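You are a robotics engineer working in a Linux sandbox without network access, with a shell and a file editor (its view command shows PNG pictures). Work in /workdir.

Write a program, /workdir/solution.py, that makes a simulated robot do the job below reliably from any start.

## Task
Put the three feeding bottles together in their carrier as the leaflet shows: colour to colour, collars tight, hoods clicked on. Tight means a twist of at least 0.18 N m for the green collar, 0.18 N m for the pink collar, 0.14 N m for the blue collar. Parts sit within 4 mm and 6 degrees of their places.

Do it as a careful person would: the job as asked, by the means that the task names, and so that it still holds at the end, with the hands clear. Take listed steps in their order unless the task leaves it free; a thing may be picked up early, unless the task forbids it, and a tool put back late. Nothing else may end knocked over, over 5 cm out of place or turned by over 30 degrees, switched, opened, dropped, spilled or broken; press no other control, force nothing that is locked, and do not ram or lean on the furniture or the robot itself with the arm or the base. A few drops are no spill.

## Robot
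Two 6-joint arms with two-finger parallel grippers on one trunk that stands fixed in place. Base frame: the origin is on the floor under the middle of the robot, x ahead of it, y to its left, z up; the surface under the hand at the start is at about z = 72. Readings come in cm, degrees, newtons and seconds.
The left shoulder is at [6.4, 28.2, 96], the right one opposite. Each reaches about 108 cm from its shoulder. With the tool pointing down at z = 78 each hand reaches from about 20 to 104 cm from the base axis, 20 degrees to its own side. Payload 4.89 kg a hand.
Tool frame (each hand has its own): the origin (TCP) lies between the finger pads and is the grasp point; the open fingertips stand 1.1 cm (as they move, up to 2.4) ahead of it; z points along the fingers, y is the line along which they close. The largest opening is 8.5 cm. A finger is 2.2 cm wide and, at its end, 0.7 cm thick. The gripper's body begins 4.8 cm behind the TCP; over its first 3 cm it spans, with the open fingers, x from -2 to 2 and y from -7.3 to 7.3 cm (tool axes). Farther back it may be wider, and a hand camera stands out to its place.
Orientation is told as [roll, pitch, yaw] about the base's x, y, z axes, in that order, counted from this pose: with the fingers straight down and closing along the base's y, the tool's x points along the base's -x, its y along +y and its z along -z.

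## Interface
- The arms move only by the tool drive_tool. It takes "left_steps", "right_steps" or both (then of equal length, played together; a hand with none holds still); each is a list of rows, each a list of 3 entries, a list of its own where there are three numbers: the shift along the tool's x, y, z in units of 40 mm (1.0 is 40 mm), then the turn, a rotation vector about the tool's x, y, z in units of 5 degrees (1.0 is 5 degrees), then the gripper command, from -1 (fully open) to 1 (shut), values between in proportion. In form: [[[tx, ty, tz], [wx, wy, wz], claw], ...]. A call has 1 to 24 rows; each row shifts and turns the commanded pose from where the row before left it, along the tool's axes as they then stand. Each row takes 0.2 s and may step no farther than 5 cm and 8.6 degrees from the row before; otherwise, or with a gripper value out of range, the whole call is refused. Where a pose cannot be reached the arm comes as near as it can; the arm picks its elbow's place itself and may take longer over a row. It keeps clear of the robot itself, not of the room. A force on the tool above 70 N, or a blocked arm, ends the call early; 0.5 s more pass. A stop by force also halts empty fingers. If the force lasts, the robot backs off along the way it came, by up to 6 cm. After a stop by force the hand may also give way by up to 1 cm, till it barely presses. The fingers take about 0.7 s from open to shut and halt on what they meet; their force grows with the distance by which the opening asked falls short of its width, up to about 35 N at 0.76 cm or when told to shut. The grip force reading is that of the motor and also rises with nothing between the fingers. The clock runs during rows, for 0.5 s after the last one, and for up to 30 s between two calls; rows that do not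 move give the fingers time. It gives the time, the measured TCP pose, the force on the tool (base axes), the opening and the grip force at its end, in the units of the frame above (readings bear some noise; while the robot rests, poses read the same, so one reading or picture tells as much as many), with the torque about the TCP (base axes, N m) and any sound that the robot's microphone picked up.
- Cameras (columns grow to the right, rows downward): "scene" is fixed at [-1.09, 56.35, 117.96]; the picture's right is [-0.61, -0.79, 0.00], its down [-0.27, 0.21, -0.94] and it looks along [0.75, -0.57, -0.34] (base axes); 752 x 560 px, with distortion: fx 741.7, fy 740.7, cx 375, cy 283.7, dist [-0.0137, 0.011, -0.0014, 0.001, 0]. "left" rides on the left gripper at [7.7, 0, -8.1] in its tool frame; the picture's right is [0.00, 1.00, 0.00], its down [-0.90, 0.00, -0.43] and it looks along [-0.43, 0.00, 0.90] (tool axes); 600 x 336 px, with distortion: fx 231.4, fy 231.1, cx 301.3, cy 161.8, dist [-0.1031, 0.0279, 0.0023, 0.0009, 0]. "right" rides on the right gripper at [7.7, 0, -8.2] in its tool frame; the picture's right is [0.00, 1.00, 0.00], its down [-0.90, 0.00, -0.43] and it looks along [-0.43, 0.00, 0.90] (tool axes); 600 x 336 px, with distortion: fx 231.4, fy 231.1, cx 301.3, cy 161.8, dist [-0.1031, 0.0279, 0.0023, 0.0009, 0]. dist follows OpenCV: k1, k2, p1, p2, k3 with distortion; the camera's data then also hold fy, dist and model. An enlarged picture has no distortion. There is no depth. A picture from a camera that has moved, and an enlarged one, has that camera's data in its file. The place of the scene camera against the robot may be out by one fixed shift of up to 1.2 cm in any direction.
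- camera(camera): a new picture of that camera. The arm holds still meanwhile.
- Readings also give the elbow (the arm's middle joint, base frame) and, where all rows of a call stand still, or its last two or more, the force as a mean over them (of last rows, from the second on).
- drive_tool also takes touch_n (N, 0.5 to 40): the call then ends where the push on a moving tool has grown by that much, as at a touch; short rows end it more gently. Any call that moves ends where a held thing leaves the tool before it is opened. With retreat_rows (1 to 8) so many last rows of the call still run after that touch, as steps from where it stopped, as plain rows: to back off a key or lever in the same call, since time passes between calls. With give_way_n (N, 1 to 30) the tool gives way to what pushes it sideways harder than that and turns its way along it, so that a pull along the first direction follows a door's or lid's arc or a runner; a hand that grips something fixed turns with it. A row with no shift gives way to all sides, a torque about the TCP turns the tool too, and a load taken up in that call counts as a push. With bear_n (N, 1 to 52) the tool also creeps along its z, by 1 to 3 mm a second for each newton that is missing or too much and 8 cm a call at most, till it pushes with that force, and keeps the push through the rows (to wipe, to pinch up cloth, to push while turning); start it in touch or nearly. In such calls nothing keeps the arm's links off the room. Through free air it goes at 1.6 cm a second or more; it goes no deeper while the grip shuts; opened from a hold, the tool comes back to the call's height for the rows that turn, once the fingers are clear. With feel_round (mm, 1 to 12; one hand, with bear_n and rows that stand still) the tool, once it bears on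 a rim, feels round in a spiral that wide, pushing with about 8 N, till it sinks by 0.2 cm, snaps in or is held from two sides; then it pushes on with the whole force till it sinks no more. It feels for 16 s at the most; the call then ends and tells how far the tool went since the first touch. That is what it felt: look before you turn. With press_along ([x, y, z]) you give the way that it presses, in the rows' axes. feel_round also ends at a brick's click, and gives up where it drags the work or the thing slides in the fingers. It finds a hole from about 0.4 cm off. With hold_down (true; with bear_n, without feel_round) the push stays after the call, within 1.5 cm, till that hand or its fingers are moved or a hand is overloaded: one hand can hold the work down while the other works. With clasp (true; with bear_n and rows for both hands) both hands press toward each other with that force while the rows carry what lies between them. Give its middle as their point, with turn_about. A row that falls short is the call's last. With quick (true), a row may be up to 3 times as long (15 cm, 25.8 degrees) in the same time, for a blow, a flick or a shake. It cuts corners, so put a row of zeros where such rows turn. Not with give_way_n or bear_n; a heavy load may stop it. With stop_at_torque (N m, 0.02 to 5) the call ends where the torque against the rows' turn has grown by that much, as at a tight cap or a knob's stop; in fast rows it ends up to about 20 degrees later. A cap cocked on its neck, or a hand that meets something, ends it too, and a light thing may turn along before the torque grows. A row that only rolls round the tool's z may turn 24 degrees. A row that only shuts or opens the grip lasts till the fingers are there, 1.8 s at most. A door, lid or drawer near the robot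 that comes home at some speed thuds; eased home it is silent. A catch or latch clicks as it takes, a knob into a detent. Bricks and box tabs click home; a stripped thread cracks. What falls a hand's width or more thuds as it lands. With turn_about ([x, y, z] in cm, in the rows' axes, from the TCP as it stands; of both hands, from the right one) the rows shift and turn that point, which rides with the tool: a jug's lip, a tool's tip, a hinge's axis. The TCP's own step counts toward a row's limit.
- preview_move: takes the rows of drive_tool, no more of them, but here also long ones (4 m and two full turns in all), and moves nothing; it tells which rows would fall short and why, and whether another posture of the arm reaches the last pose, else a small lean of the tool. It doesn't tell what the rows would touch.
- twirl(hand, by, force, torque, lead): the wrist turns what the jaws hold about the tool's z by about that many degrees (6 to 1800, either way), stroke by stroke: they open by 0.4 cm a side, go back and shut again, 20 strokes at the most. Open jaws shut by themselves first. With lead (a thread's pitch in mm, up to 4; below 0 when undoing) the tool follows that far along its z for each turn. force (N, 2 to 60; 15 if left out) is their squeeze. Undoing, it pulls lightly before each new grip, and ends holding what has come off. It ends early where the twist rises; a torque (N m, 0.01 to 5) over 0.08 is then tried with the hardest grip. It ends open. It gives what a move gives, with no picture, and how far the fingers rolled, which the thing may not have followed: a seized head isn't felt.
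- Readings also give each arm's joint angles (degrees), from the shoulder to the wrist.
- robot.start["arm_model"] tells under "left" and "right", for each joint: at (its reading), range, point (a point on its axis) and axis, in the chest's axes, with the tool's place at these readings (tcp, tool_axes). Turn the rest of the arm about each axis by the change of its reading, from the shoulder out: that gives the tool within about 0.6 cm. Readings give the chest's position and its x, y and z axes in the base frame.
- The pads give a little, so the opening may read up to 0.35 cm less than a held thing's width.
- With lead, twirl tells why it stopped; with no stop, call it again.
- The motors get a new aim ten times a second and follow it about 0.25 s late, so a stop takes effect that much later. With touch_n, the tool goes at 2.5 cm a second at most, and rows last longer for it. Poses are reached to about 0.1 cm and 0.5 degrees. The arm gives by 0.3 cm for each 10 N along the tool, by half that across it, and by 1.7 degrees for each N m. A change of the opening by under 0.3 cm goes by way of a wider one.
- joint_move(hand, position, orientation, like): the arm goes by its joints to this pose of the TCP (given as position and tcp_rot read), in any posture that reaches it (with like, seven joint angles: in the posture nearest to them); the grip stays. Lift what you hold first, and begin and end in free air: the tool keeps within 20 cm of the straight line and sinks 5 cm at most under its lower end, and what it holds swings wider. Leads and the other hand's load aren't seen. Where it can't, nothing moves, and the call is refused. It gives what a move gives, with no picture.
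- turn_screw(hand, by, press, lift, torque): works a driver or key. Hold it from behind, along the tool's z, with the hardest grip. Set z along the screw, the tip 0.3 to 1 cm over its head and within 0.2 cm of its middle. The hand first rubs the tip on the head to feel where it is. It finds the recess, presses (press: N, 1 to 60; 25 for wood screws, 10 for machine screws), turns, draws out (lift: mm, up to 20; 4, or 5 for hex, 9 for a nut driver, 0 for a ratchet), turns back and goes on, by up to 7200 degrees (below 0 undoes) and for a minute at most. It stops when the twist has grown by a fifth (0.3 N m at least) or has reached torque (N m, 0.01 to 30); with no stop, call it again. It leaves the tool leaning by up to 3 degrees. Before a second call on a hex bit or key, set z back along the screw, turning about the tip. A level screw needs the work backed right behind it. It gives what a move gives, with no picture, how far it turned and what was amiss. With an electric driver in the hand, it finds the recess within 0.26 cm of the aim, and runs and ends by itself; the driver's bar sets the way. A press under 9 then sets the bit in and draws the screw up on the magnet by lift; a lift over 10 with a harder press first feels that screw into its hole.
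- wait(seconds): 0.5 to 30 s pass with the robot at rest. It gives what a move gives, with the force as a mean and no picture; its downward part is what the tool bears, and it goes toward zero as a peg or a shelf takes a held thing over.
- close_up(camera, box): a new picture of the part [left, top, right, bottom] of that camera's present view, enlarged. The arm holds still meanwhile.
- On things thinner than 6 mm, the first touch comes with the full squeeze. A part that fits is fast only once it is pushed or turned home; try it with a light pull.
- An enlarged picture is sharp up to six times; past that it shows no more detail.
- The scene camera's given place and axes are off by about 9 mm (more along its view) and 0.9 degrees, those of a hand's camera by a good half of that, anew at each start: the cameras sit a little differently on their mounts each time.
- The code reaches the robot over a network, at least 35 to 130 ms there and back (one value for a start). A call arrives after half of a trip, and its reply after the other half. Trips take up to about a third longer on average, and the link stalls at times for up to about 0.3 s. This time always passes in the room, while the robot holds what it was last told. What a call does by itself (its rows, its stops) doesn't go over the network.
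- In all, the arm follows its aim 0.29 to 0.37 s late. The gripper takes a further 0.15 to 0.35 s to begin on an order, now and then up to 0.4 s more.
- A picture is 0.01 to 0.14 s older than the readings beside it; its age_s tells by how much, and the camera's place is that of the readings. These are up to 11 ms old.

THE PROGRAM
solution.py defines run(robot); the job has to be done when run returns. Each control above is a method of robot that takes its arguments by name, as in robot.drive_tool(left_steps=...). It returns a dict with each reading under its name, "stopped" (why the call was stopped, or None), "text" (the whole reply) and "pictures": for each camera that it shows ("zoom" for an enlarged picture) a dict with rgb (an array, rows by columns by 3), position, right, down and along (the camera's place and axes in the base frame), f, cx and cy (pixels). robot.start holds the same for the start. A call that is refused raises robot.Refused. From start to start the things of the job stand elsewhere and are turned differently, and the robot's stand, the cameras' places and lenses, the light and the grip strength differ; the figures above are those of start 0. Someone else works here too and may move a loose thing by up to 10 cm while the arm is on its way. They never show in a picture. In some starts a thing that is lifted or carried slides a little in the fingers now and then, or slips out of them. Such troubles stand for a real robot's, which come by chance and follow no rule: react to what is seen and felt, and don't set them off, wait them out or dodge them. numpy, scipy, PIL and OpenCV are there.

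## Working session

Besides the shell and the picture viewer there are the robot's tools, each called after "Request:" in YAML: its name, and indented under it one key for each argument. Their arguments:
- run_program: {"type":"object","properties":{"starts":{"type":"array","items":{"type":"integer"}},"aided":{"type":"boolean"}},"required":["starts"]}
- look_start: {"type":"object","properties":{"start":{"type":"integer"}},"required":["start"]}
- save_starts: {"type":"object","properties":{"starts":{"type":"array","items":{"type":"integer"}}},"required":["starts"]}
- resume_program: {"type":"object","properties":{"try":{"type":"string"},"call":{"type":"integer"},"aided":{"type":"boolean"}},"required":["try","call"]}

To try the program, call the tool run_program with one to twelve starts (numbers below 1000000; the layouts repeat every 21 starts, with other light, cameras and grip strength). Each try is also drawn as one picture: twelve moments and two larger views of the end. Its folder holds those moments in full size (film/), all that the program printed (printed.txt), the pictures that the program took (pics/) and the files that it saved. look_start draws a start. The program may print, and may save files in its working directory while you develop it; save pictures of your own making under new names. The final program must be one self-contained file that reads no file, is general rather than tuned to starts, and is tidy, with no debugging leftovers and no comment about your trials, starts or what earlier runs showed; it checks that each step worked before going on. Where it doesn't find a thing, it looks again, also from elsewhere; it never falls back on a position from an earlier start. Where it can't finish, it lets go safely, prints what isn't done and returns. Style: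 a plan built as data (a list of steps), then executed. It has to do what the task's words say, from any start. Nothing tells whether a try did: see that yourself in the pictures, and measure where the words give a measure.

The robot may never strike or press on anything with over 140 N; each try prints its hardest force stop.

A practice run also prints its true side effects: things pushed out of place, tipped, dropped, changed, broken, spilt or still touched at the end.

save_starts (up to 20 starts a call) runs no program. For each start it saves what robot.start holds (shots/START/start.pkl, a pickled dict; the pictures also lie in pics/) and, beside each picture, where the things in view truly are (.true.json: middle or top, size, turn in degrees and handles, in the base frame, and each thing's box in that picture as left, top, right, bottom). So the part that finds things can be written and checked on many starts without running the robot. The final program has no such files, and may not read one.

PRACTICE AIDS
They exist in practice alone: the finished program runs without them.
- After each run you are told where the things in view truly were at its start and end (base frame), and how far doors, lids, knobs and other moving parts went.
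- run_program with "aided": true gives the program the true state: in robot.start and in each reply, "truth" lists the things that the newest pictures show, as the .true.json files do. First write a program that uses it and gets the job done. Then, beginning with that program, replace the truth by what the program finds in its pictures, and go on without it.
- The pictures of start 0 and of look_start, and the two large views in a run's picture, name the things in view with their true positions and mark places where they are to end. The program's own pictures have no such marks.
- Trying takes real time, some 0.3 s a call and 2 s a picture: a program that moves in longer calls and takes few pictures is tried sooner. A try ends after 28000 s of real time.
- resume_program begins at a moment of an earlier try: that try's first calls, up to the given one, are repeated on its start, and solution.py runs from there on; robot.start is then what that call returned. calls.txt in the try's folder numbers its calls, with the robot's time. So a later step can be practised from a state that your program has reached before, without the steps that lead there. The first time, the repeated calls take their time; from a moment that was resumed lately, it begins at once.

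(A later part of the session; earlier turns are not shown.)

```bash
cd /workdir && cat -n src/i_*.py | sed -n 1,260p
```

```text
     1	# ---------------------------------------------------------------- the job
     2	
     3	@dataclass(frozen=True)
     4	class Seat:
     5	    """Where a kind of part goes: what it is centred on, how high its foot ends over the cup's floor, how far
     6	    over that it first meets anything, the push in newtons that takes it home, and the sound that it then makes."""
     7	    on: str
     8	    height: float
     9	    entry: float
    10	    push: float
    11	    sound: str = ""
    12	
    13	
    14	SEATS = {"bottle": Seat("cup", 0.0, 3.2, 8), "tube": Seat("bottle", 3.7, 1.0, 5), "teat": Seat("tube", 11.45, 0.9, 6),
    15	         "collar": Seat("bottle", 10.7, 1.1, 8), "hood": Seat("collar", 11.3, 0.9, 25, "snap")}
    16	OWN_COLOURS = {"tube": "white", "teat": "amber"}
    17	TIGHT = {"green": 0.18, "pink": 0.18, "blue": 0.14}
    18	TWIST_MARGIN = 0.22
    19	# A collar goes down by PITCH a turn, and takes between these many degrees to be tight.
    20	PITCH, LEAST_TURN, MOST_TURN = 0.3, 500, 1200
    21	
    22	# Places for the cameras as (eye, target, yaw). They are given from the middle cup and for the left hand.
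    23	OVER_TABLE = [((-22, 40, 38), (-8, 36, 0), 0), ((3, 42, 36), (0, 36, 0), 0),
    24	              ((3, 14, 38), (-2, 14, 0), 0), ((-22, 12, 38), (-8, 14, 0), 0)]
    25	NEAR_CARRIER = [((-3, 12, 25), (-3, 0, 0), -90), ((-22, 0, 24), (-2, 0, 0), 0),
    26	                ((-4, 0, 26), (-3, 0, 0), 0), ((-6, -9, 25), (-2, 0, 0), 70)]
    27	OVER_BACK = [((2, 54, 35), (32, 46, 0), 0), ((14, 46, 35), (38, 42, 0), 0), ((6, 30, 37), (34, 38, 0), 0)]
    28	ELSEWHERE = [(0, 0, 0), (8, -9, -4), (-5, 9, -2), (4, 16, 2)]
    29	# Where parts are looked for, from the board's middle: round the board, and at the back of the table on the left.
    30	AROUND, BACK = np.array([(-26, -66), (34, 66)]), np.array([(14, 0), (60, 66)])
    31	
    32	
    33	def colour_of(kind, place):
    34	    return OWN_COLOURS.get(kind, place)
    35	
    36	
    37	class Job:
    38	    """The steps of the job. Each checks its own result and raises Trouble if that is not as it should be."""
    39	
    40	    def __init__(self, robot):
    41	        self.world = World()
    42	        self.rig = Rig(robot, self.world)
    43	        self.fast, self.turned = set(), Counter()
    44	        self.surveyed = self.just_surveyed = self.cleared = False
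    45	        self.blocked, self.tried, self.insertions = None, [], 0
    46	
    47	    # ------------------------------------------------------------ looking
    48	
    49	    def tour(self, arm, places, offset=(0, 0, 0)):
    50	        """Takes the camera to each of the places in turn."""
    51	        mirror = np.array([1, SIDE[arm.name], 1])
    52	        for eye, target, yaw in places:
    53	            origin = self.world.carrier.pose.at
    54	            self.rig.view_from(arm, origin + np.add(eye, offset) * mirror, origin + target * mirror, yaw * mirror[1])
    55	            yield
    56	
    57	    def seek_carrier(self):
    58	        """Looks for the carrier from high over the table, with one camera and from one place after another."""
    59	        world, rig = self.world, self.rig
    60	        world.carrier, world.fixed = None, [block("unknown", (25, -80, world.table), (115, 80, 99))]
    61	        for (x, y), arm in product(((52, 4), (66, -6), (40, 20), (75, 25)), rig.arms):
    62	            eye = np.array([x, y * SIDE[arm.name], 115.0])
    63	            rig.view_from(arm, eye, eye + [12, 0, -42], 0)
    64	            world.carrier = find_carrier([rig.look(arm)], world.table)
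    65	            if world.carrier:
    66	                return
    67	        raise Trouble("the carrier is not to be seen")
    68	
    69	    def calibrate(self):
    70	        """Measures the carrier and the cameras' mounts together. Gives the whole pictures taken on the way."""
    71	        world, rig = self.world, self.rig
    72	        behind = world.carrier.pose.at[0] + 18
    73	        world.fixed = [block("unknown", (20, -70, world.table), (100, 70, 83)),
    74	                       block("unknown", (behind, -70, world.table), (behind + 20, 70, 98.5))]
    75	        views, zooms = [], []
    76	        for arm in rig.arms:
    77	            for i, _ in enumerate(self.tour(arm, OVER_TABLE + NEAR_CARRIER)):
    78	                views.append(rig.look(arm))
    79	                zooms += [rig.look(arm, (dot.foot + 2 * cup.middle) / 3, 5)
    80	                          for dot, cup in zip(world.carrier.dots, world.carrier.cups.values()) if i > 1]
    81	        mounts = [arm.mount for arm in rig.arms]
    82	        carrier, score = fit_carrier(world.carrier, zooms, (2, 1.2, 0.7, 0.4, 0.25, 0.2), mounts=mounts, table=world.table)
    83	        if score < 0.35:
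    84	            for arm in rig.arms:
    85	                arm.mount = Mount()
    86	            raise Trouble("the cameras could not be calibrated on the carrier")
    87	        for view in views:
    88	            view.update()
    89	        world.carrier, world.table = carrier, carrier.pose.at[2] - Carrier.RISE
    90	        return views
    91	
    92	    def set_up(self):
    93	        """Finds the carrier, calibrates the cameras on it and finds everything else."""
    94	        world = self.world
    95	        self.seek_carrier()
    96	        views = self.calibrate()
    97	        world.board = find_board(views, world.carrier)
    98	        world.fixed = [world.board, *find_pegs(views, world.board), find_leaflet(views, world.carrier)]
    99	        self.find_parts([view for view in views if view.eye[2] > world.table + 32])
   100	        self.surveyed = not self.missing()
   101	
   102	    def seat(self, kind, place):
   103	        return Part(kind, colour_of(kind, place), self.world.carrier.cups[place].foot + SEATS[kind].height * UP)
   104	
   105	    def missing(self):
   106	        """The kinds and colours of the parts that are neither in their places, nor held, nor known to lie about."""
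   107	        wanted = Counter((kind, colour_of(kind, place)) for kind, place in product(SEATS, COLOURS))
   108	        known = [*self.world.loose, *self.world.mounted.values(), *(arm.load for arm in self.rig.arms if arm.load)]
   109	        return list((wanted - Counter((part.kind, part.colour) for part in known)).elements())
   110	
   111	    def find_missing(self, views, area, least=0.28):
   112	        """Adds to the loose parts those of the missing ones that the views show in the area."""
   113	        world = self.world
   114	        seats = [self.seat(kind, place) for place in COLOURS for kind in [*SEATS][len(world.stack(place)) - 1:][:1]]
   115	        if self.missing():
   116	            world.loose += detect(self.missing(), views, world, seats, area, least)
   117	
   118	    def find_parts(self, views):
   119	        """Finds the loose parts. A part on top of a stack becomes one of them if it shows somewhere else."""
   120	        world = self.world
   121	        world.loose = []
   122	        tops = {(part.kind, place): part for place in COLOURS for part in world.stack(place)[1:][-1:]}
   123	        doubtful = {key: part for key, part in tops.items()
   124	                    if key not in self.fast and not evident(part, views, world.things())}
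   125	        world.mounted = {key: part for key, part in world.mounted.items() if key not in doubtful}
   126	        self.find_missing(views, AROUND)
   127	        for key, part in doubtful.items():
   128	            world.loose = [other for other in world.loose if other.name != part.name or apart(other.middle, part.middle) > 1]
   129	            if (part.kind, part.colour) in self.missing():
   130	                world.mounted[key] = part
   131	
   132	    def survey(self):
   133	        """Finds the carrier and the loose parts anew. While any is missing, it looks at the back of the table,
   134	        then takes a fainter match, and then looks from elsewhere."""
   135	        world = self.world
   136	        for offset, faint in zip(ELSEWHERE, (0.23, 0.23, 0.18, 0.18)):
   137	            views = [self.rig.look(arm) for arm in self.rig.arms for _ in self.tour(arm, OVER_TABLE, offset)]
   138	            old = world.carrier
   139	            new, score = fit_carrier(old, views, (1.5, 0.8, 0.4), world.mounted.values())
   140	            if score < 0.35:
   141	                new = fit_carrier(find_carrier(views, world.table) or old, views, (1.5, 0.8, 0.4))[0]
   142	            world.carrier = new
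   143	            world.mounted = {key: new.pose.carried(old.pose.relative(part)) for key, part in world.mounted.items()}
   144	            self.find_parts(views)
   145	            for arm in self.rig.arms:
   146	                if self.missing():
   147	                    far_views = [self.rig.look(arm) for _ in self.tour(arm, OVER_BACK, offset)]
   148	                    self.find_missing(far_views, BACK * [1, SIDE[arm.name]])
   149	            self.find_missing(views, AROUND, faint)
   150	            if not self.missing():
   151	                break
   152	        self.surveyed = self.just_surveyed = True
   153	
   154	    def check_around(self, arm, point, radius):
   155	        """Makes sure that no loose part near the point has been moved."""
   156	        near = [part for part in self.world.loose if apart(part.middle[:2], point[:2]) < radius]
   157	        if near and not self.just_surveyed:
   158	            view, things = self.rig.look(arm), self.world.things()
   159	            for part in near:
   160	                if Edges(part, view, 0.5, neighbours(part, things)).share > 0.7 and filled(part, [view], things) < 0.12:
   161	                    raise Changed(f"the {part.name} has been moved")
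   162	
   163	    def sight_loose(self, part, views):
   164	        """Measures a loose part afresh."""
   165	        world = self.world
   166	        seen = fit_loose(part, views, world, world.things(), (1.0, 0.5, 0.25), lean=6)
   167	        world.loose[world.loose.index(part)] = seen
   168	        if not evident(seen, views[-1:], world.things()):
   169	            raise Changed(f"the {part.name} is not where it was")
   170	        return seen
   171	
   172	    def sight_standing(self, part, views):
   173	        """Measures afresh where a cup, or a part in its place, stands. One level view does not tell how far off it is."""
   174	        sight = unit(part.middle - views[0].eye)
   175	        kept = [UP, sight] if len(views) == 1 and abs(sight[2]) < 0.5 else [UP]
   176	        seen = fit(part, views, (0.8, 0.4, 0.2), self.world.things(), 0,
   177	                   lambda each: [(direction, each.foot, direction @ part.foot, 0.002) for direction in kept])
   178	        if seen.score < 0.25 or apart(seen.foot, part.foot) > 0.6 and not self.just_surveyed:
   179	            raise Changed(f"the {part.name} in the carrier is not where it was")
   180	        return seen
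   181	
   182	    def sight_load(self, arm):
   183	        """Measures, with both cameras, how the part sits between the fingers. Tells by how much that has changed."""
   184	        side = arm.pose.axes[:, 1]
   185	        guess = replace(arm.pose.carried(arm.load), pinch=side * np.sqrt(max(1 - arm.gap / arm.grip.width, 0)))
   186	        views = [self.rig.look(each, guess.middle, guess.size + 1, at_load=True) for each in self.rig.arms]
   187	
   188	        def centred(part):
   189	            return [(side, part.at(height), side @ arm.pose.at, 0.01) for height in (arm.grip.low, arm.grip.high)]
   190	
   191	        fits = [fit(guess, views, reaches, self.world.things(), lean, centred)
   192	                for reaches, lean in (((0.5, 0.3, 0.15), 4), ((2.0, 1.0, 0.5, 0.3, 0.15), 15))]
   193	        seen = max(fits, key=lambda part: part.score)
   194	        if seen.score < 0.25:
   195	            raise Trouble(f"the {guess.name} cannot be made out between the fingers")
   196	        arm.load = arm.pose.relative(replace(seen, pinch=arm.load.pinch))
   197	        return max(apart(seen.at(height), guess.at(height)) for height in (0, seen.solid.height))
   198	
   199	    def inspect(self, seat):
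   200	        """Measures, with both cameras, a part that should be on its seat."""
   201	        views = [self.rig.look(arm, seat.middle, seat.size + 1) for arm in self.rig.arms]
   202	        fits = [fit(seat, views, reaches, self.world.things(), lean)
   203	                for reaches, lean in (((0.4, 0.2), 2), ((1.0, 0.5, 0.25), 5))]
   204	        return max(fits, key=lambda part: part.score)
   205	
   206	    # ------------------------------------------------------------ handling
   207	
   208	    def close_on(self, grasp, way_out):
   209	        """Takes the open fingers the last of the way, feeling for anything in it, and shuts them."""
   210	        arm = grasp.arm
   211	        arm.way_out = way_out
   212	        if self.rig.shift(arm, grasp.pose, step=0.5, touch_n=6):
   213	            raise Changed(f"the fingers met something at the {grasp.part.name}")
   214	        self.rig.settle(arm, grasp.pose)
   215	        self.shut(grasp)
   216	
   217	    def shut(self, grasp):
   218	        self.rig.drive(grasp.arm, [grasp.grip.tight])
   219	        if not grasp.grip.agrees(grasp.arm.gap):
   220	            raise Changed(f"the fingers missed the {grasp.part.name}")
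   221	
   222	    def let_go(self, arm):
   223	        """Opens the fingers and draws them back."""
   224	        arm.load = None
   225	        self.rig.drive(arm, [arm.grip.wide])
   226	        self.rig.shift(arm, arm.aim.backed(arm.way_out), step=1.0, rest=2)
   227	        arm.way_out = 0.0
   228	
   229	    def take(self, grasp):
   230	        """Picks up a part, which is measured twice on the way to it."""
   231	        rig, arm, views = self.rig, grasp.arm, []
   232	        self.tried.append(grasp)
   233	        arm.grip = grasp.grip
   234	        rig.travel(arm, grasp.pose.backed(grasp.depth + HOVER), grasp.grip.wide)
   235	        self.check_around(arm, grasp.part.middle, 20)
   236	        for _ in range(2):
   237	            views.append(rig.look(arm, grasp.part.middle, grasp.part.size + 1))
   238	            before, grasp = grasp, replace(grasp, part=self.sight_loose(grasp.part, views))
   239	            if apart(grasp.pose.at, before.pose.at) > 0.7 or grasp.cost(self.world) == np.inf:
   240	                raise Trouble(f"the {grasp.part.name} needs another grasp")
   241	            arm.aim = arm.pose
   242	            if rig.shift(arm, grasp.pose.backed(grasp.depth), rest=2):
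   243	                raise Changed(f"the {arm.name} hand met something")
   244	        self.just_surveyed = False
   245	        self.close_on(grasp, grasp.depth)
   246	        self.world.loose.remove(grasp.part)
   247	        arm.load, self.insertions = grasp.pose.relative(grasp.part), 0
   248	        rig.shift(arm, arm.aim.shifted(LIFT * UP), step=0.8)
   249	        arm.way_out = 0.0
   250	
   251	    def set_aside(self, arm):
   252	        """Puts the load down on a free spot."""
   253	        world, rig = self.world, self.rig
   254	        goals = (plan_seating(world, arm, arm.grip, arm.load, spot)[1] for spot in free_spots(world, arm.load))
   255	        goal = next(filter(None, goals), None)
   256	        if goal is None:
   257	            raise Changed(f"there is no place to put the {arm.load.name} down")
   258	        rig.travel(arm, goal.shifted(LIFT * UP))
   259	        rig.shift(arm, goal.shifted(-0.8 * UP), step=0.3, touch_n=3)
   260	        world.loose.append(arm.pose.carried(arm.load))
```

```bash
cd /workdir && cat -n src/i_*.py | sed -n 261,490p; cat src/j_*.py; cat dev/drop.py; cat dev/dbg.py
```

```text
   261	        arm.way_out, self.surveyed = depth(arm.load) + 3, False
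   262	        self.let_go(arm)
   263	
   264	    def empty_hands(self):
   265	        for arm in self.rig.arms:
   266	            if arm.load:
   267	                self.set_aside(arm)
   268	
   269	    def make_room(self, point):
   270	        """Moves the loose part next to the point to a free spot."""
   271	        near = [part for part in self.world.loose if apart(part.middle[:2], point[:2]) < 20]
   272	        for part in sorted(near, key=lambda part: apart(part.middle[:2], point[:2])):
   273	            if grasp := plan_grasp(self.world, self.rig.arms, [part], list(free_spots(self.world, part)), self.tried):
   274	                self.take(grasp)
   275	                return self.set_aside(grasp.arm)
   276	
   277	    def gets_hemmed_in(self, part):
   278	        """Whether the part will be hard to get at once all that may go in before it stands in the carrier."""
   279	        if min(apart(part.middle[:2], cup.foot[:2]) for cup in self.world.carrier.cups.values()) > 14:
   280	            return False
   281	        kinds, place = [*SEATS][:[*SEATS].index(part.kind) + 1], part.colour if part.colour in COLOURS else COLOURS[1]
   282	        later = copy(self.world)
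   283	        later.loose = [part]
   284	        later.mounted = {key: self.seat(*key) for key in product(kinds, COLOURS) if key != (part.kind, place)}
   285	        grasp = plan_grasp(later, self.rig.arms, [part], [self.seat(part.kind, place)])
   286	        return grasp is None or grasp.cost(later) > 1
   287	
   288	    def lower(self, arm, goal, seat):
   289	        """Lowers the load until it bears, and feels for the way in if that is too soon. Tells whether it is home."""
   290	        rig, rule, earlier = self.rig, SEATS[seat.kind], len(self.rig.heard)
   291	
   292	        def home():
   293	            if rule.sound:
   294	                return rule.sound in rig.heard[earlier:]
   295	            return arm.pose.carried(arm.load).foot[2] < seat.foot[2] + arm.grip.drop + 0.3
   296	
   297	        entry = goal.shifted((rule.entry + arm.grip.drop + 0.6) * UP)
   298	        if rig.shift(arm, entry, step=0.5, touch_n=5):
   299	            return False
   300	        rig.settle(arm, entry)
   301	        rig.shift(arm, goal.shifted(-(0.4 + rule.push / 25) * UP), step=0.2, touch_n=rule.push)
   302	        if not home():
   303	            rig.feel_in(arm, 1.4 * rule.push)
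   304	        return home()
   305	
   306	    def insert(self, arm, seat, place):
   307	        """Puts the load on the seat, which is first measured afresh, as is the load."""
   308	        world, rig = self.world, self.rig
   309	        self.insertions += 1
   310	        goal = plan_seating(world, arm, arm.grip, arm.load, seat)[1]
   311	        if goal is None or self.insertions > 3:
   312	            self.set_aside(arm)
   313	            raise Trouble(f"the {seat.name} does not go in as it was held")
   314	        base = world.mounted.get((SEATS[seat.kind].on, place), world.carrier.cups[place])
   315	        top = max(part.at(part.solid.height)[2] for part in world.stack(place))
   316	        over = (top + 1.0 - seat.foot[2]) * UP
   317	        rig.travel(arm, plan_lookout(rig, arm, goal.shifted(over + UP), base))
   318	        views = [rig.look(arm, base.middle, base.size + 1)]
   319	        rig.shift(arm, goal.shifted(over + UP))
   320	        poses = [goal, goal.shifted(over + UP), goal.backed(depth(arm.load) + 3)]
   321	        watch = plan_watch(rig, arm, poses, np.r_[seat.foot[:2], top + 1.5])
   322	        if watch is None:
   323	            raise Trouble(f"there is no place to watch the {seat.name} from")
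   324	        rig.travel(rig.other(arm), watch, OPEN, alone=False)
   325	        views.append(rig.look(rig.other(arm), base.middle, base.size + 1))
   326	        seat.foot[:2] = self.sight_standing(base, views).foot[:2]
   327	        for _ in range(3):
   328	            change = self.sight_load(arm)
   329	            goal = seating(goal, arm.load, seat)
   330	            rig.shift(arm, goal.shifted(over))
   331	            if change < 0.3:
   332	                break
   333	        rig.settle(arm, goal.shifted(over), 0.15)
   334	        self.just_surveyed = False
   335	        if not self.lower(arm, goal, seat):
   336	            rig.shift(arm, goal.shifted(over), step=1.0)
   337	            raise Trouble(f"the {seat.name} stopped short of its place")
   338	        arm.way_out = depth(arm.load) + 3
   339	        world.mounted[seat.kind, place] = seat
   340	        self.let_go(arm)
   341	
   342	    def stroke(self, turner, start, angle, torque):
   343	        """Turns the collar clockwise by the angle at most. Tells by how much, and whether the torque was reached."""
   344	        def turned(degrees):
   345	            return start.turned(turn(UP, -degrees), start.at).shifted(-degrees / 360 * PITCH * UP)
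   346	
   347	        poses = [turned(degrees) for degrees in np.linspace(0, angle, angle // 6 + 1)[1:]]
   348	        if self.rig.drive(turner, poses, stop_at_torque=0.13):
   349	            done = bearing(start.axes[:, 0] @ turn(UP, bearing(turner.pose.axes[:, 0])))
   350	            for degrees in np.arange(done, angle + 2, 2):
   351	                self.rig.drive(turner, [turned(degrees)] * 4)
   352	                if turner.moment[2] >= torque:
   353	                    return degrees, True
   354	        return angle, False
   355	
   356	    def screw_down(self, twist, angle, place):
   357	        """Turns the collar, stroke by stroke, until it is tight. If it binds early, it is eased back once."""
   358	        rig, turner, start, eased = self.rig, twist.arm, twist.pose, False
   359	        for _ in range(MOST_TURN // angle):
   360	            degrees, bound = self.stroke(turner, start, angle, TIGHT[place] + TWIST_MARGIN)
   361	            if bound and (eased or self.turned[place] > LEAST_TURN):
   362	                return True
   363	            if bound:
   364	                eased = True
   365	                rig.shift(turner, start)
   366	            else:
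   367	                self.turned[place] += degrees
   368	                rig.drive(turner, [TWIST.wide - 0.3, *glide(turner.name, turner.aim, start), start])
   369	                rig.settle(turner, start, 0.15)
   370	                self.shut(twist)
   371	        return False
   372	
   373	    # ------------------------------------------------------------ the steps
   374	
   375	    def clear_space(self):
   376	        """Moves away, while they can still be reached, the parts that the bottles would hem in."""
   377	        self.empty_hands()
   378	        for part in list(filter(self.gets_hemmed_in, self.world.loose)):
   379	            self.make_room(part.middle)
   380	        self.cleared, self.tried = True, []
   381	
   382	    def put(self, kind, place):
   383	        world, seat = self.world, self.seat(kind, place)
   384	        if not self.holder(kind, place):
   385	            self.empty_hands()
   386	            in_place = [part for part in world.loose if part.distance(seat.surface()).min() < 0.3]
   387	            parts = [part for part in in_place or world.loose if part.name == seat.name]
   388	            if not in_place + parts:
   389	                raise Changed(f"the {seat.name} is not to be found")
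   390	            grasp = plan_grasp(world, self.rig.arms, parts, [seat], self.tried)
   391	            if grasp is None:
   392	                raise Blocked(f"there is no way to bring the {seat.name} to its place", (in_place + parts)[0].middle)
   393	            self.take(grasp)
   394	        arm = self.holder(kind, place)
   395	        self.insert(arm, seat, place)
   396	        if SEATS[kind].sound:
   397	            self.fast.add((kind, place))
   398	        else:
   399	            seen = self.inspect(seat)
   400	            if seen.score < 0.2 or apart(seen.middle, seat.middle) > 0.45 or seen.tilt > 7:
   401	                del world.mounted[kind, place]
   402	                raise Changed(f"the {seat.name} is not in its place")
   403	        self.tried = []
   404	        self.rig.park(self.rig.other(arm))
   405	
   406	    def tighten(self, kind, place):
   407	        world, rig = self.world, self.rig
   408	        self.empty_hands()
   409	        plan = plan_tightening(rig, world.mounted["bottle", place], world.mounted[kind, place], self.tried)
   410	        if plan is None:
   411	            raise Blocked(f"there is no way to hold the {place} bottle", world.mounted[kind, place].middle)
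   412	        hold, twist, angle = plan
   413	        holder, turner = hold.arm, twist.arm
   414	        holder.grip, turner.grip = HOLD, TWIST
   415	        self.tried.append(hold)
   416	        rig.travel(holder, hold.pose.backed(hold.depth + 2), HOLD.wide - 0.3)
   417	        self.check_around(holder, hold.pose.backed(10).at, 25)
   418	        hold = replace(hold, part=self.sight_standing(hold.part, [rig.look(holder, hold.part.middle, 7)]))
   419	        rig.settle(holder, hold.pose.backed(hold.depth), 0.1)
   420	        self.close_on(hold, hold.depth + 2)
   421	        rig.travel(turner, twist.pose.backed(7), TWIST.wide, alone=False)
   422	        twist = replace(twist, part=self.sight_standing(twist.part, [rig.look(turner, twist.part.middle, 4)]))
   423	        rig.settle(turner, twist.pose.backed(4), 0.1)
   424	        self.just_surveyed = False
   425	        self.close_on(twist, 10.0)
   426	        tight = self.screw_down(twist, angle, place)
   427	        torque = turner.moment[2]
   428	        self.let_go(turner)
   429	        self.let_go(holder)
   430	        if not tight:
   431	            del world.mounted[kind, place], self.turned[place]
   432	            raise Changed(f"the {place} collar does not take the thread")
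   433	        seat = world.mounted[kind, place] = twist.part.moved(shift=-2 * PITCH * UP)
   434	        if self.turned[place] <= LEAST_TURN and self.inspect(seat).middle[2] > seat.middle[2] + PITCH:
   435	            world.mounted[kind, place] = twist.part
   436	            raise Trouble(f"the {place} collar binds before it is down")
   437	        print(f"The {place} collar is tight at {torque:.2f} N m.")
   438	        self.fast.add((kind, place))
   439	        self.tried = []
   440	        rig.park(holder)
   441	
   442	    # ------------------------------------------------------------ between the steps
   443	
   444	    def has(self, step):
   445	        if step.action is Job.clear_space:
   446	            return self.cleared
   447	        return step.part in (self.fast if step.action is Job.tighten else self.world.mounted)
   448	
   449	    def holder(self, kind, place):
   450	        """The arm that holds the part for that place, or None."""
   451	        return next((arm for arm in self.rig.arms if arm.load and arm.load.name == self.seat(kind, place).name), None)
   452	
   453	    def note(self, trouble):
   454	        """Notes what a trouble calls for before the next step."""
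   455	        for arm in self.rig.arms:
   456	            arm.aim = arm.pose
   457	        self.surveyed &= not isinstance(trouble, Changed)
   458	        self.blocked = trouble.point if isinstance(trouble, Blocked) else None
   459	
   460	    def get_clear(self):
   461	        """Takes the hands off whatever a step that failed has left them at."""
   462	        for arm in sorted(self.rig.arms, key=lambda arm: -arm.pose.at[2]):
   463	            if arm.way_out and not arm.load:
   464	                self.let_go(arm)
   465	            if self.world.room(arm.hull(arm.pose)) < 0.3:
   466	                self.rig.shift(arm, arm.aim.shifted(2 * LIFT * UP), step=0.5, touch_n=15)
   467	
   468	    def get_ready(self):
   469	        """Gets the hands clear, finds what is not known, and makes room where there was none."""
   470	        if self.world.board is None:
   471	            self.set_up()
   472	        self.get_clear()
   473	        if self.blocked is not None:
   474	            point, self.blocked = self.blocked, None
   475	            self.make_room(point)
   476	        if not self.surveyed:
   477	            self.survey()
   478	
   479	    def clear_off(self):
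   480	        self.get_clear()
   481	        self.empty_hands()
   482	        for arm in self.rig.arms:
   483	            self.rig.park(arm)
   484	
   485	
# ---------------------------------------------------------------- the plan

@dataclass(frozen=True)
class Step:
    """The stages follow the leaflet's order; within a stage the order is free. part is a kind of part and
    the colour of its place."""
    stage: int
    action: callable
    part: tuple = ()

    def __str__(self):
        return self.action.__name__.replace("_", " ") + (" the {} at the {} mark".format(*self.part) if self.part else "")


STAGES = [(Job.put, "bottle"),
          (Job.put, "tube"),
          (Job.put, "teat"),
          (Job.put, "collar"),
          (Job.tighten, "collar"),
          (Job.put, "hood")]
PLAN = [Step(0, Job.clear_space),
        *(Step(stage, action, (kind, place)) for stage, (action, kind) in enumerate(STAGES, 1) for place in COLOURS)]
TRIES = 8


def execute(job, plan, troubles):
    """Works through the plan until it is done or a step keeps failing."""
    failures = Counter()
    while not all(map(job.has, plan)) and max(failures.values(), default=0) < TRIES:
        step = "get ready"
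        try:
            job.get_ready()
            step = min((step for step in plan if not job.has(step)),
                       key=lambda step: (step.stage, not (step.part and job.holder(*step.part)), failures[step] // 2))
            step.action(job, *step.part)
        except troubles as trouble:
            print(f"Trying to {step}: {trouble}.")
            failures[step] += 1
            job.note(trouble)


def run(robot):
    job, troubles = Job(robot), (Trouble, robot.Refused)
    execute(job, PLAN, troubles)
    for _ in range(3):
        try:
            job.clear_off()
            break
        except troubles as trouble:
            print(f"Trying to get the hands clear: {trouble}.")
            job.note(trouble)
    left = [str(step) for step in PLAN if not job.has(step)]
    print("Not done: " + "; ".join(left) if left else "All three bottles are put together.")
    if "crack" in job.rig.heard:
        print("Something was heard to crack.")


# ---- practice only: lets a carried part go at random moments, to exercise the recovery
DROPS=3; _drive=Rig.drive; DR={'left':DROPS,'rng':None}
def drive(s,arm,aims,preview=False,**o):
    if DR['rng'] is None and s.world.board is not None: DR['rng']=np.random.default_rng(int(s.world.board.pose.at[0]*1e5+SEED)); DR['next']=DR['rng'].integers(1,RATE)
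    if arm.load and DR['left'] and not o and all(isinstance(a,Pose) for a in aims):
        if DR['next']<len(aims):
            k=DR['next']; DR['next']=DR['rng'].integers(RATE//4,RATE); DR['left']-=1; load=arm.load; ask=arm.asked
            log(f'DROP #{SPY.n}',load.name,r2(aims[k].carried(load).middle),round(aims[k].carried(load).tilt),__import__('sys')._getframe(1).f_code.co_name)
            if k and _drive(s,arm,aims[:k],preview): return True
            arm.load=None; arm.asked=arm.gap+.9; _drive(s,arm,aims[k:k+5]); _drive(s,arm,[arm.aim,ask])
            raise Changed(f'the {load.name} has left the fingers')
        DR['next']-=len(aims)
    return _drive(s,arm,aims,preview,**o)
Rig.drive=drive; SEED=0; RATE=420
wrap(Job,'find_missing',lambda r,v,a,l=.28:f'{a[0]} {l} missing {JOB.missing()}' if JOB.missing() or a[0][0]>0 else None)

# ---- development logging
import pickle, time
RESUME=None
LOG=open('log.txt','w'); VIEWS=[]; TRUTH={}
def log(*a): print(*a,file=LOG,flush=True)
def r2(x): return np.round(x,2).tolist()
def terr(p):
    n=p.kind if p.kind in('teat','tube') else p.colour
    C=[t for t in TRUTH.get('now') or [] if n in t['name'] and t['name'].split()[-1]==p.kind]
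    if not C: return ''
    t=min(C,key=lambda t:apart(np.array(t['centre']),p.middle))
    return f"ERR {r2(p.middle-t['centre'])} tilt {p.tilt:.1f}/{t['tilt']}"
class Spy:
    def __init__(s,r): s.r=r; s.start=r.start; s.n=0; s.t=0
    def __getattr__(s,k):
        f=getattr(s.r,k)
        if not callable(f) or isinstance(f,type): return f
        def g(**kw):
            t0=time.time(); r=f(**kw); WALL[k]+=time.time()-t0; s.n+=1; s.t=r.get('time',s.t)
            if k in('camera','close_up'): TRUTH['now']=(r.get('truth') or [])+(TRUTH['last'] if TRUTH.get('n')==s.n-1 else []); TRUTH['last']=r.get('truth') or []; TRUTH['n']=s.n; TRUTH['pic']=r['pictures'].get('zoom') or r['pictures'][kw['camera']]
            elif k=='preview_move':
                if 'short' in r['text']: log('    PREVIEW',r['text'][:300])
            else:
                ex=[l[:110] for l in r['text'].split('\n') if not l.startswith(('left_','right_','chest','time')) and 'joints allow a turn' not in l and l.strip()]
                h='left' if 'left_steps' in kw else 'right'; o={a:b for a,b in kw.items() if 'steps' not in a and a!='press_along'}
                if ex or VERB: log('    #',s.n,h,o,r[h+'_position'],'gap',r[h+'_finger_gap'],'F',r[h+'_ft_force'],'M',r[h+'_moment'],ex)
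            return r
        return g
VERB=False; WALL=Counter(); SET=[]
def wrap(cls,name,show):
    f=getattr(cls,name)
    def g(*a,**k):
        r=f(*a,**k)
        m=show(r,*a[1:],**k)
        if m is not None: log(f'  {name} #{SPY.n} t{SPY.t:.0f}',m)
        return r
    g.__name__=name; setattr(cls,name,g)
_fit=fit; _look=Rig.look; LAST={}
def fit(part,views,*a,**k):
    r=_fit(part,views,*a,**k); LAST['fit']=r
    if len(views)<3: VIEWS.append(dict(n=SPY.n,who=__import__('sys')._getframe(1).f_code.co_name,guess=(part.kind,part.colour,part.foot,part.axis,0,part.pinch),got=(r.foot,r.axis,r.score),views=[v.rec for v in views],truth=TRUTH.get('now')))
    return r
def look(s,arm,*a,**k):
    v=_look(s,arm,*a,**k); pic=dict(TRUTH['pic']); pic['rgb']=cv2.imencode('.jpg',pic['rgb'],[1,97])[1]
    v.rec=dict(n=SPY.n,hand=arm.name,pic=pic,pose=(arm.pose.at,arm.pose.axes),gap=arm.gap,pieces=[p.astype(np.float32) for p in v.pieces],zoom=bool(a)); ALL.append(v.rec)
    return v
Rig.look=look; ALL=[]
wrap(Job,'sight_loose',lambda r,p,v:f'{r.name} sc {r.score:.2f} d {r2(r.middle-p.middle)} {terr(r)}')
wrap(Job,'sight_standing',lambda r,p,v:f'{r.name} sc {r.score:.2f} d {r2(r.middle-p.middle)} {terr(r)}')
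wrap(Job,'sight_load',lambda r,a:f"gap {a.gap} sc {LAST['fit'].score:.2f} change {r:.2f} {terr(a.pose.carried(a.load))}")
wrap(Job,'inspect',lambda r,s:f'{r.name} sc {r.score:.2f} d {r2(r.middle-s.middle)} {terr(r)}')
wrap(Job,'lower',lambda r,a,g,s:f'{r} short {a.pose.carried(a.load).foot[2]-s.foot[2]:.2f} off {r2((a.pose.at-g.at)[:2])} F {r2(a.force)} gap {a.gap}')
_feel=Rig.feel_in
def feel(s,a,f):
    p=a.pose.at; _feel(s,a,f); log('  feel moved',r2(a.pose.at-p))
Rig.feel_in=feel
wrap(Job,'close_on',lambda _,r,w:f'{r.arm.name} w{r.grip.width} gap {r.arm.gap} lean {r.lean}')
wrap(Job,'screw_down',lambda r,t,an,p:f'{r} turned {JOB.turned[p]}')
wrap(Job,'stroke',lambda r,a,s,an,t:f'{r} {an} M {r2(a.moment)} F {r2(a.force)}' if r[1] or VERB else None)
wrap(Job,'find_parts',lambda r,v:' '.join(f'{p.kind[:2]}{p.score:.2f}' for p in JOB.world.loose))
_note=Job.note
def note(s,t): log(f'TROUBLE #{SPY.n}',t); _note(s,t)
Job.note=note
_init=Job.__init__
def state(j): return dict(world=j.world,arms=[{k:v for k,v in a.__dict__.items() if k!='lens'} for a in j.rig.arms],job={k:v for k,v in j.__dict__.items() if k not in('world','rig','tried')})
def plain(x,memo):
    if id(x) in memo: return memo[id(x)]
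    if isinstance(x,dict): return {k:plain(v,memo) for k,v in x.items()}
    if isinstance(x,(list,tuple)): return type(x)(plain(v,memo) for v in x)
    if type(x).__name__ in('World','Part','Pose','Slab','Dot','Carrier','Mount','Grip'): memo[id(x)]=o={'__c':type(x).__name__}; o['d']=plain(x.__dict__,memo); return o
    return x
def fancy(x,memo):
    if isinstance(x,dict) and '__c' in x:
        if id(x) not in memo: memo[id(x)]=o=object.__new__(globals()[x['__c']]); o.__dict__.update(fancy(x['d'],memo))
        return memo[id(x)]
    if isinstance(x,dict): return {k:fancy(v,memo) for k,v in x.items()}
    if isinstance(x,(list,tuple)): return type(x)(fancy(v,memo) for v in x)
    return x
STATES={}
def snap():
    STATES[SPY.n]=pickle.loads(pickle.dumps(plain(state(JOB),{})))
def before(name):
    f=getattr(Job,name)
    def g(*a,**k): snap(); log(f'>{name} #{SPY.n}',*[x for x in a[1:] if isinstance(x,str)]); return f(*a,**k)
    g.__name__=name; setattr(Job,name,g); return f,g
_m=dict(before(n) for n in('put','tighten','survey','set_aside','make_room','clear_space'))
PLAN=[replace(s,action=_m[s.action]) for s in PLAN]
_settle=Rig.settle
def settle(s,arm,goal,*a):
    e=apart(arm.pose.at,goal.at); n=SPY.n; _settle(s,arm,goal,*a); SET.append((__import__('sys')._getframe(1).f_code.co_name,a,round(e,2),round(apart(arm.pose.at,goal.at),2),SPY.n-n))
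Rig.settle=settle
def init(s,r):
    global JOB; JOB=s
    if RESUME:
        r.start=dict(r.start,pictures=pickle.load(open('/workdir/shots/0/start.pkl','rb'))['pictures'])
    _init(s,r)
    if RESUME:
        D=pickle.load(open(f'/workdir/runs/{RESUME[0]}/fits.pkl','rb')); S=fancy(D['states'][RESUME[1]],{}); SPY.n=RESUME[1]
        s.world.__dict__.update(S['world'].__dict__); s.__dict__.update(S['job'])
        for a,d,l in zip(s.rig.arms,S['arms'],D['lens']): a.__dict__.update(d); a.lens=l; a.read(r.start)
Job.__init__=init
_run=run
def run(robot):
    global SPY; SPY=Spy(robot); t=time.process_time()
    try: _run(SPY)
    finally:
        log('cpu',round(time.process_time()-t),'calls',SPY.n,'time',SPY.t)
        log('wall',{k:round(v) for k,v in WALL.items()})
        pickle.dump(dict(states=STATES,lens=[a.lens for a in JOB.rig.arms],settles=SET,fits=VIEWS,all=ALL,mounts={a.name:(a.mount.shift,a.mount.turn,a.mount.grey) for a in JOB.rig.arms}),open('fits.pkl','wb'))
_read=Arm.read
def read(s,r): _read(s,r); s.force=np.array(r[f'{s.name}_ft_force'])
Arm.read=read
```

```bash
cd /workdir && ls runs | tail -50 | tr '\n' ' '; echo; for d in runs/02[3-7]*; do n=$(cat $d/printed.txt 2>/dev/null | grep -v "is tight\|All three" | cut -c1-130 | tr '\n' '|'); echo "$d: $n"; done; cat dev/lg.sh dev/st.py dev/fv.py
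```

```text
023_start15 023_start17 023_start18 023_start19 023_start6 024_start21 024_start22 024_start23 024_start25 024_start26 024_start28 024_start30 024_start36 024_start37 024_start39 025_start24 025_start27 025_start29 025_start31 025_start32 025_start33 025_start38 025_start49 026_start1010 026_start1017 026_start1021 026_start1022 026_start1023 026_start1026 026_start1027 026_start20 027_start1008 027_start1009 027_start1012 027_start1013 027_start1014 027_start1018 027_start1020 027_start1024 028_start1014 029_start1014 030_start1995 030_start2001 031_start3004 031_start3006 031_start3008 031_start3010 031_start3012 031_start3014 031_start3016 
runs/023_start10: Trying to put the bottle at the pink mark: there is no way to bring the pink bottle to its place.|
runs/023_start12: Trying to put the bottle at the blue mark: there is no way to bring the blue bottle to its place.|Trying to put the collar at the pink mark: the fingers missed the pink collar.|
runs/023_start13: Trying to put the teat at the green mark: the amber teat is not where it was.|
runs/023_start15: Trying to put the tube at the blue mark: there is no way to bring the white tube to its place.|Trying to put the teat at the blue mark: the amber teat has left the fingers.|
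runs/023_start17: Trying to put the tube at the blue mark: there is no way to bring the white tube to its place.|
runs/023_start18: Trying to put the tube at the blue mark: there is no way to bring the white tube to its place.|Trying to put the tube at the blue mark: there is no way to bring the white tube to its place.|Trying to put the tube at the blue mark: there is no way to bring the white tube to its place.|Trying to put the tube at the blue mark: there is no way to bring the white tube to its place.|Trying to put the tube at the blue mark: there is no way to bring the white tube to its place.|Trying to put the tube at the blue mark: there is no way to bring the white tube to its place.|Trying to put the tube at the blue mark: there is no way to bring the white tube to its place.|Trying to put the tube at the blue mark: there is no way to bring the white tube to its place.|Not done: put the tube at the blue mark; put the teat at the green mark; put the teat at the pink mark; put the teat at the blue m|
runs/023_start19: 
runs/023_start6: Trying to put the bottle at the pink mark: there is no way to bring the pink bottle to its place.|Trying to put the collar at the blue mark: the blue collar stopped short of its place.|
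runs/024_start21: Trying to put the collar at the blue mark: the blue collar stopped short of its place.|
runs/024_start22: 
runs/024_start23: Trying to put the bottle at the blue mark: the blue bottle has left the fingers.|
runs/024_start25: Trying to put the tube at the blue mark: the white tube needs another grasp.|
runs/024_start26: Trying to put the teat at the pink mark: the amber teat is not where it was.|
runs/024_start28: 
runs/024_start30: Trying to put the bottle at the pink mark: there is no way to bring the pink bottle to its place.|
runs/024_start36: Trying to put the tube at the blue mark: there is no way to bring the white tube to its place.|
runs/024_start37: 
runs/024_start39: Trying to clear space: the white tube needs another grasp.|
runs/025_start24: 
runs/025_start27: Trying to put the bottle at the pink mark: there is no way to bring the pink bottle to its place.|Trying to put the teat at the blue mark: the amber teat needs another grasp.|Trying to put the collar at the blue mark: the blue collar needs another grasp.|
runs/025_start29: Trying to put the tube at the blue mark: the white tube needs another grasp.|
runs/025_start31: Trying to put the bottle at the pink mark: there is no way to bring the pink bottle to its place.|
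runs/025_start32: 
runs/025_start33: Trying to put the bottle at the blue mark: there is no way to bring the blue bottle to its place.|Trying to put the hood at the green mark: the green hood is not where it was.|
runs/025_start38: Trying to put the collar at the pink mark: the fingers missed the pink collar.|
runs/025_start49: 
runs/026_start1010: 
runs/026_start1017: Trying to put the bottle at the pink mark: there is no way to bring the pink bottle to its place.|
runs/026_start1021: Trying to put the teat at the pink mark: the amber teat needs another grasp.|
runs/026_start1022: 
runs/026_start1023: Trying to put the tube at the blue mark: there is no way to bring the white tube to its place.|
runs/026_start1026: Trying to clear space: the white tube needs another grasp.|Trying to tighten the collar at the pink mark: the pink bottle in the carrier is not where it was.|
runs/026_start1027: Trying to put the tube at the pink mark: the white tube is not in its place.|Trying to put the tube at the pink mark: there is no way to bring the white tube to its place.|Trying to put the teat at the green mark: the amber teat is not where it was.|
runs/026_start20: Trying to put the bottle at the green mark: there is no way to bring the green bottle to its place.|Trying to put the tube at the blue mark: the amber teat has been moved.|
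runs/027_start1008: Trying to put the collar at the blue mark: the blue collar stopped short of its place.|
runs/027_start1009: 
runs/027_start1012: Trying to put the tube at the blue mark: the white tube needs another grasp.|Trying to put the collar at the pink mark: the pink collar stopped short of its place.|Trying to tighten the collar at the pink mark: the pink bottle in the carrier is not where it was.|
runs/027_start1013: Trying to put the tube at the blue mark: there is no way to bring the white tube to its place.|Trying to get ready: the fingers met something at the white tube.|
runs/027_start1014: Trying to put the bottle at the pink mark: there is no way to bring the pink bottle to its place.|Trying to get ready: the pink bottle has left the fingers.|Trying to put the bottle at the pink mark: the pink bottle is not to be found.|Trying to put the bottle at the pink mark: the pink bottle is not to be found.|Trying to put the bottle at the pink mark: the pink bottle is not to be found.|Trying to put the bottle at the pink mark: the pink bottle is not to be found.|Trying to put the bottle at the pink mark: the pink bottle is not where it was.|Trying to put the bottle at the pink mark: the pink bottle is not to be found.|Trying to put the bottle at the pink mark: the pink bottle is not to be found.|Not done: put the bottle at the pink mark; put the tube at the green mark; put the tube at the pink mark; put the tube at the blue|
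runs/027_start1018: Trying to put the bottle at the pink mark: there is no way to bring the pink bottle to its place.|Trying to put the hood at the green mark: the green hood is not where it was.|
runs/027_start1020: Trying to put the bottle at the blue mark: there is no way to bring the blue bottle to its place.|Trying to tighten the collar at the pink mark: the pink bottle in the carrier is not where it was.|
runs/027_start1024: 
#!/bin/bash
# lg.sh run [from-call [to-call]] : compact log
f=$(ls /workdir/runs/$1*/log.txt | head -1)
sed -E "s/\['stopped in row ([0-9]+) \((left|right) hand\): the force on the tool changed.*/TOUCH/; s/sight_//; s/ t[0-9]+ / /; s/, / /g; s/^ +//" $f | awk -v a=${2:-0} -v b=${3:-99999} '{ if (match($0,/#[ ]?[0-9]+/)) n=substr($0,RSTART+1,RLENGTH-1)+0; if (n>=a && n<=b) print }' | cut -c1-200
# load_state(run,n) -> Job with the state logged before call n
exec(open('/workdir/dev/vis.py').read())
sys.path.insert(0,'/workdir/dev'); from mock import Mock
_d=open('/workdir/dev/dbg.py').read(); exec(_d[_d.index('def fancy'):_d.index('STATES={}')])
@cache
def load_run(run): return pickle.load(open(glob.glob(f'/workdir/runs/{run}*/fits.pkl')[0],'rb'))
def load_state(run,n):
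    D=load_run(run); n=max(k for k in D['states'] if k<=n); S=fancy(D['states'][n],{}); j=Job(Mock(0))
    j.world.__dict__.update(S['world'].__dict__); j.__dict__.update(S['job'])
    for a,d,l in zip(j.rig.arms,S['arms'],D['lens']): a.__dict__.update(d); a.lens=l
    return j
def rec_view(j,r):
    p=dict(r['pic']); p['rgb']=cv2.imdecode(p['rgb'],1); return View(p,j.rig.arms[HANDS.index(r['hand'])].mount,Pose(*r['pose']),r['pieces'])
# fv.py run n1 n2 ... : overlay of the last fit at/before each call number (guess blue, result red/yellow)
exec(open('/workdir/dev/vis.py').read())
def load_fits(run):
    D=pickle.load(open(glob.glob(f'/workdir/runs/{run}*/fits.pkl')[0],'rb')); M={}
    for h,m in D['mounts'].items(): M[h]=Mount(); M[h].shift,M[h].turn,M[h].grey=m
    def mk(r):
        p=dict(r['pic']); p['rgb']=cv2.imdecode(p['rgb'],1); v=View(p,M[r['hand']],Pose(*r['pose']),r['pieces']); v.gap=r['gap']; v.hand=r['hand']; v.n=r['n']; return v
    return D,mk
if __name__=='__main__' and 'fv.py' in sys.argv[0]:
    D,mk=load_fits(sys.argv[1]); ims=[]
    for n in sys.argv[2:]:
        if n[0]=='v':
            r=[r for r in D['all'] if r['n']<=int(n[1:])][-1]; im=draw(mk(r),[]); cv2.putText(im,str(r['n']),(4,14),0,.5,(0,255,255)); ims.append(im); continue
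        f=[f for f in D['fits'] if f['n']<=int(n)][-1]; g=Part(*f['guess']); p=replace(g,foot=f['got'][0],axis=f['got'][1])
        for r in f['views']:
            im=draw(mk(r),[p]); cv2.putText(im,f"{f['n']} {f['who']} {f['got'][2]:.2f}",(4,14),0,.5,(0,255,255)); ims.append(im)
    tile(ims,min(3,len(ims)))
```

```bash
cd /workdir && for s in 3014 3012; do echo == $s; grep -n "DROP\|TROUBLE" runs/031_start$s/log.txt | cut -c1-170; done
```

```text
== 3014
44:DROP #241 white tube [52.66, 11.66, 89.15] 11 travel
46:TROUBLE #245 the white tube has left the fingers
154:DROP #808 green hood [53.93, -32.63, 77.17] 0 shift
155:TROUBLE #811 the green hood has left the fingers
162:TROUBLE #855 the green hood has left the fingers
178:TROUBLE #930 the blue hood has left the fingers
182:TROUBLE #960 there is no way to bring the blue hood to its place
195:DROP #1019 green hood [56.67, -18.19, 97.56] 0 travel
197:TROUBLE #1023 the green hood has left the fingers
== 3012
13:TROUBLE #124 there is no way to bring the pink bottle to its place
89:DROP #420 amber teat [36.57, -40.12, 77.36] 0 shift
90:TROUBLE #423 the amber teat has left the fingers
95:TROUBLE #458 the amber teat needs another grasp
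98:TROUBLE #467 the amber teat needs another grasp
101:TROUBLE #474 the amber teat needs another grasp
```

```bash
cd /workdir && dev/lg.sh 031_start3014 795 1030; echo; dev/lg.sh 031_start3012 410 500; sed -n 848,858p runs/031_start3014/calls.txt | cut -c1-200
```

```text
loose #800 green hood sc 0.48 d [-0.08 0.0 0.11] ERR [-0.08 -0.04 0.12] tilt 0.6/0
loose #802 green hood sc 0.49 d [0.01 0.0 -0.04] ERR [-0.07 -0.03 0.07] tilt 0.3/0
close_on #808 right w5.06 gap 5.12 lean 0
DROP #808 green hood [53.93 -32.63 77.17] 0 shift
TROUBLE #811 the green hood has left the fingers
>survey #813
find_parts #843 ho0.71 ho0.68 ho0.64
>put #843 hood green
loose #846 green hood sc 0.55 d [-0.01 0.03 0.1] ERR [-0.0 -0.0 0.09] tilt 0.2/0
loose #848 green hood sc 0.54 d [0.02 0.01 -0.06] ERR [0.01 0.0 0.03] tilt 0.4/0
close_on #854 right w5.06 gap 4.96 lean 0
TROUBLE #855 the green hood has left the fingers
>survey #857
find_parts #886 ho0.74 ho0.68 ho0.64
>put #886 hood pink
loose #892 pink hood sc 0.47 d [-0.05 0.0 0.15] ERR [-0.05 -0.0 0.13] tilt 0.0/0
loose #894 pink hood sc 0.48 d [0.0 -0.0 -0.05] ERR [-0.05 -0.01 0.09] tilt 0.0/0
close_on #898 left w5.06 gap 5.05 lean 0
standing #906 pink collar sc 0.61 d [-0.04 -0.02 0.0] ERR [0.01 0.01 0.01] tilt 0.0/0
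load #908 gap 4.91 sc 0.55 change 0.07 ERR [0.04 -0.04 -0.02] tilt 0.0/1
# 912 left {'touch_n': 25} [59.42 1.88 87.22] gap 4.91 F [0.4 -0.1 -0.4] M [0.01 0.0 -0.01] ['heard: snap' 'stopped in row 16 (left hand): the force on the tool changed by as much as was asked; the co
lower #912 True short -0.37 off [0.01 -0.03] F [0.4 -0.1 -0.4] gap 4.91
>put #916 hood blue
loose #922 blue hood sc 0.38 d [-0.03 -0.01 0.11] ERR [-0.05 -0.02 0.06] tilt 0.0/0
loose #924 blue hood sc 0.38 d [-0.01 0.01 -0.01] ERR [-0.06 -0.02 0.05] tilt 0.0/0
close_on #927 right w5.06 gap 5.05 lean 0
# 930 right {} [57.72 -11.18 94.79] gap 3.72 F [-1.0 -0.5 0.9] M [0.01 -0.05 0.02] ['heard: thud' 'stopped in row 11 (right hand): the held thing left the tool; the commanded pose is now the measured 
TROUBLE #930 the blue hood has left the fingers
>survey #930
find_parts #960 ho0.52 ho0.43
>put #960 hood blue
TROUBLE #960 there is no way to bring the blue hood to its place
>make_room #960
loose #963 blue hood sc 0.39 d [0.02 0.05 0.03] ERR [-0.0 -0.06 0.1] tilt 180.0/180
loose #965 blue hood sc 0.41 d [-0.01 0.03 -0.02] ERR [-0.01 -0.03 0.09] tilt 180.0/180
close_on #970 right w5.06 gap 5.08 lean -130
>set_aside #971
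# 977 right {'touch_n': 3} [60.26 31.96 76.42] gap 5.08 F [0.3 -0.1 -0.2] M [0.03 -0.02 -0.02] TOUCH
>survey #979
find_parts #1009 ho0.73 ho0.64
>put #1009 hood green
loose #1012 green hood sc 0.52 d [-0.06 -0.01 0.08] ERR [-0.08 0.04 0.1] tilt 0.3/0
loose #1014 green hood sc 0.53 d [0.0 0.0 -0.03] ERR [-0.08 0.04 0.06] tilt 0.1/0
close_on #1018 right w5.06 gap 4.99 lean 0
DROP #1019 green hood [56.67 -18.19 97.56] 0 travel
# 1022 right {} [59.86 -2.24 97.58] gap 5.92 F [0.1 -0.3 0.3] M [0.01 0.03 0.0] ['heard: thud']
TROUBLE #1023 the green hood has left the fingers
>survey #1023

>put #410 teat blue
loose #414 amber teat sc 0.44 d [-0.07 -0.11 -0.52] ERR [-0.02 -0.01 0.11] tilt 0.0/0
loose #416 amber teat sc 0.45 d [-0.01 -0.01 0.05] ERR [-0.03 -0.02 0.16] tilt 0.0/0
close_on #420 right w2.5 gap 2.52 lean 20
DROP #420 amber teat [36.57 -40.12 77.36] 0 shift
TROUBLE #423 the amber teat has left the fingers
>survey #425
find_parts #453 ho0.83 ho0.76 ho0.75 co0.74 co0.73 co0.73 te0.42
>put #453 teat blue
loose #458 amber teat sc 0.35 d [-0.15 -0.18 -0.03] ERR [-0.09 -0.06 0.64] tilt 10.0/0
TROUBLE #458 the amber teat needs another grasp
>put #458 teat blue
loose #467 amber teat sc 0.35 d [0.09 0.05 0.06] ERR [-0.0 -0.01 0.7] tilt 10.6/0
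TROUBLE #467 the amber teat needs another grasp
>put #467 teat blue
loose #474 amber teat sc 0.41 d [-0.04 -0.02 -0.55] ERR [-0.04 -0.03 0.14] tilt 0.0/0
TROUBLE #474 the amber teat needs another grasp
>put #474 teat blue
loose #477 amber teat sc 0.45 d [-0.02 -0.02 0.05] ERR [-0.05 -0.04 0.19] tilt 0.0/0
loose #479 amber teat sc 0.46 d [-0.01 -0.0 -0.02] ERR [-0.06 -0.05 0.17] tilt 0.0/0
close_on #485 right w2.5 gap 2.51 lean 10
standing #493 white tube sc 0.55 d [0.0 0.11 -0.0] ERR [0.01 0.01 0.03] tilt 0.0/0
load #495 gap 2.51 sc 0.60 change 0.15 ERR [-0.05 -0.04 -0.08] tilt 1.3/2
848 1359.0 s close_up
849 1360.4 s drive_tool
850 1363.6 s drive_tool
851 1364.8 s drive_tool
852 1366.0 s drive_tool
853 1367.2 s drive_tool
854 1368.8 s drive_tool
855 1370.8 s drive_tool
856 1372.2 s drive_tool
857 1374.5 s drive_tool
858 1374.7 s preview_move
```

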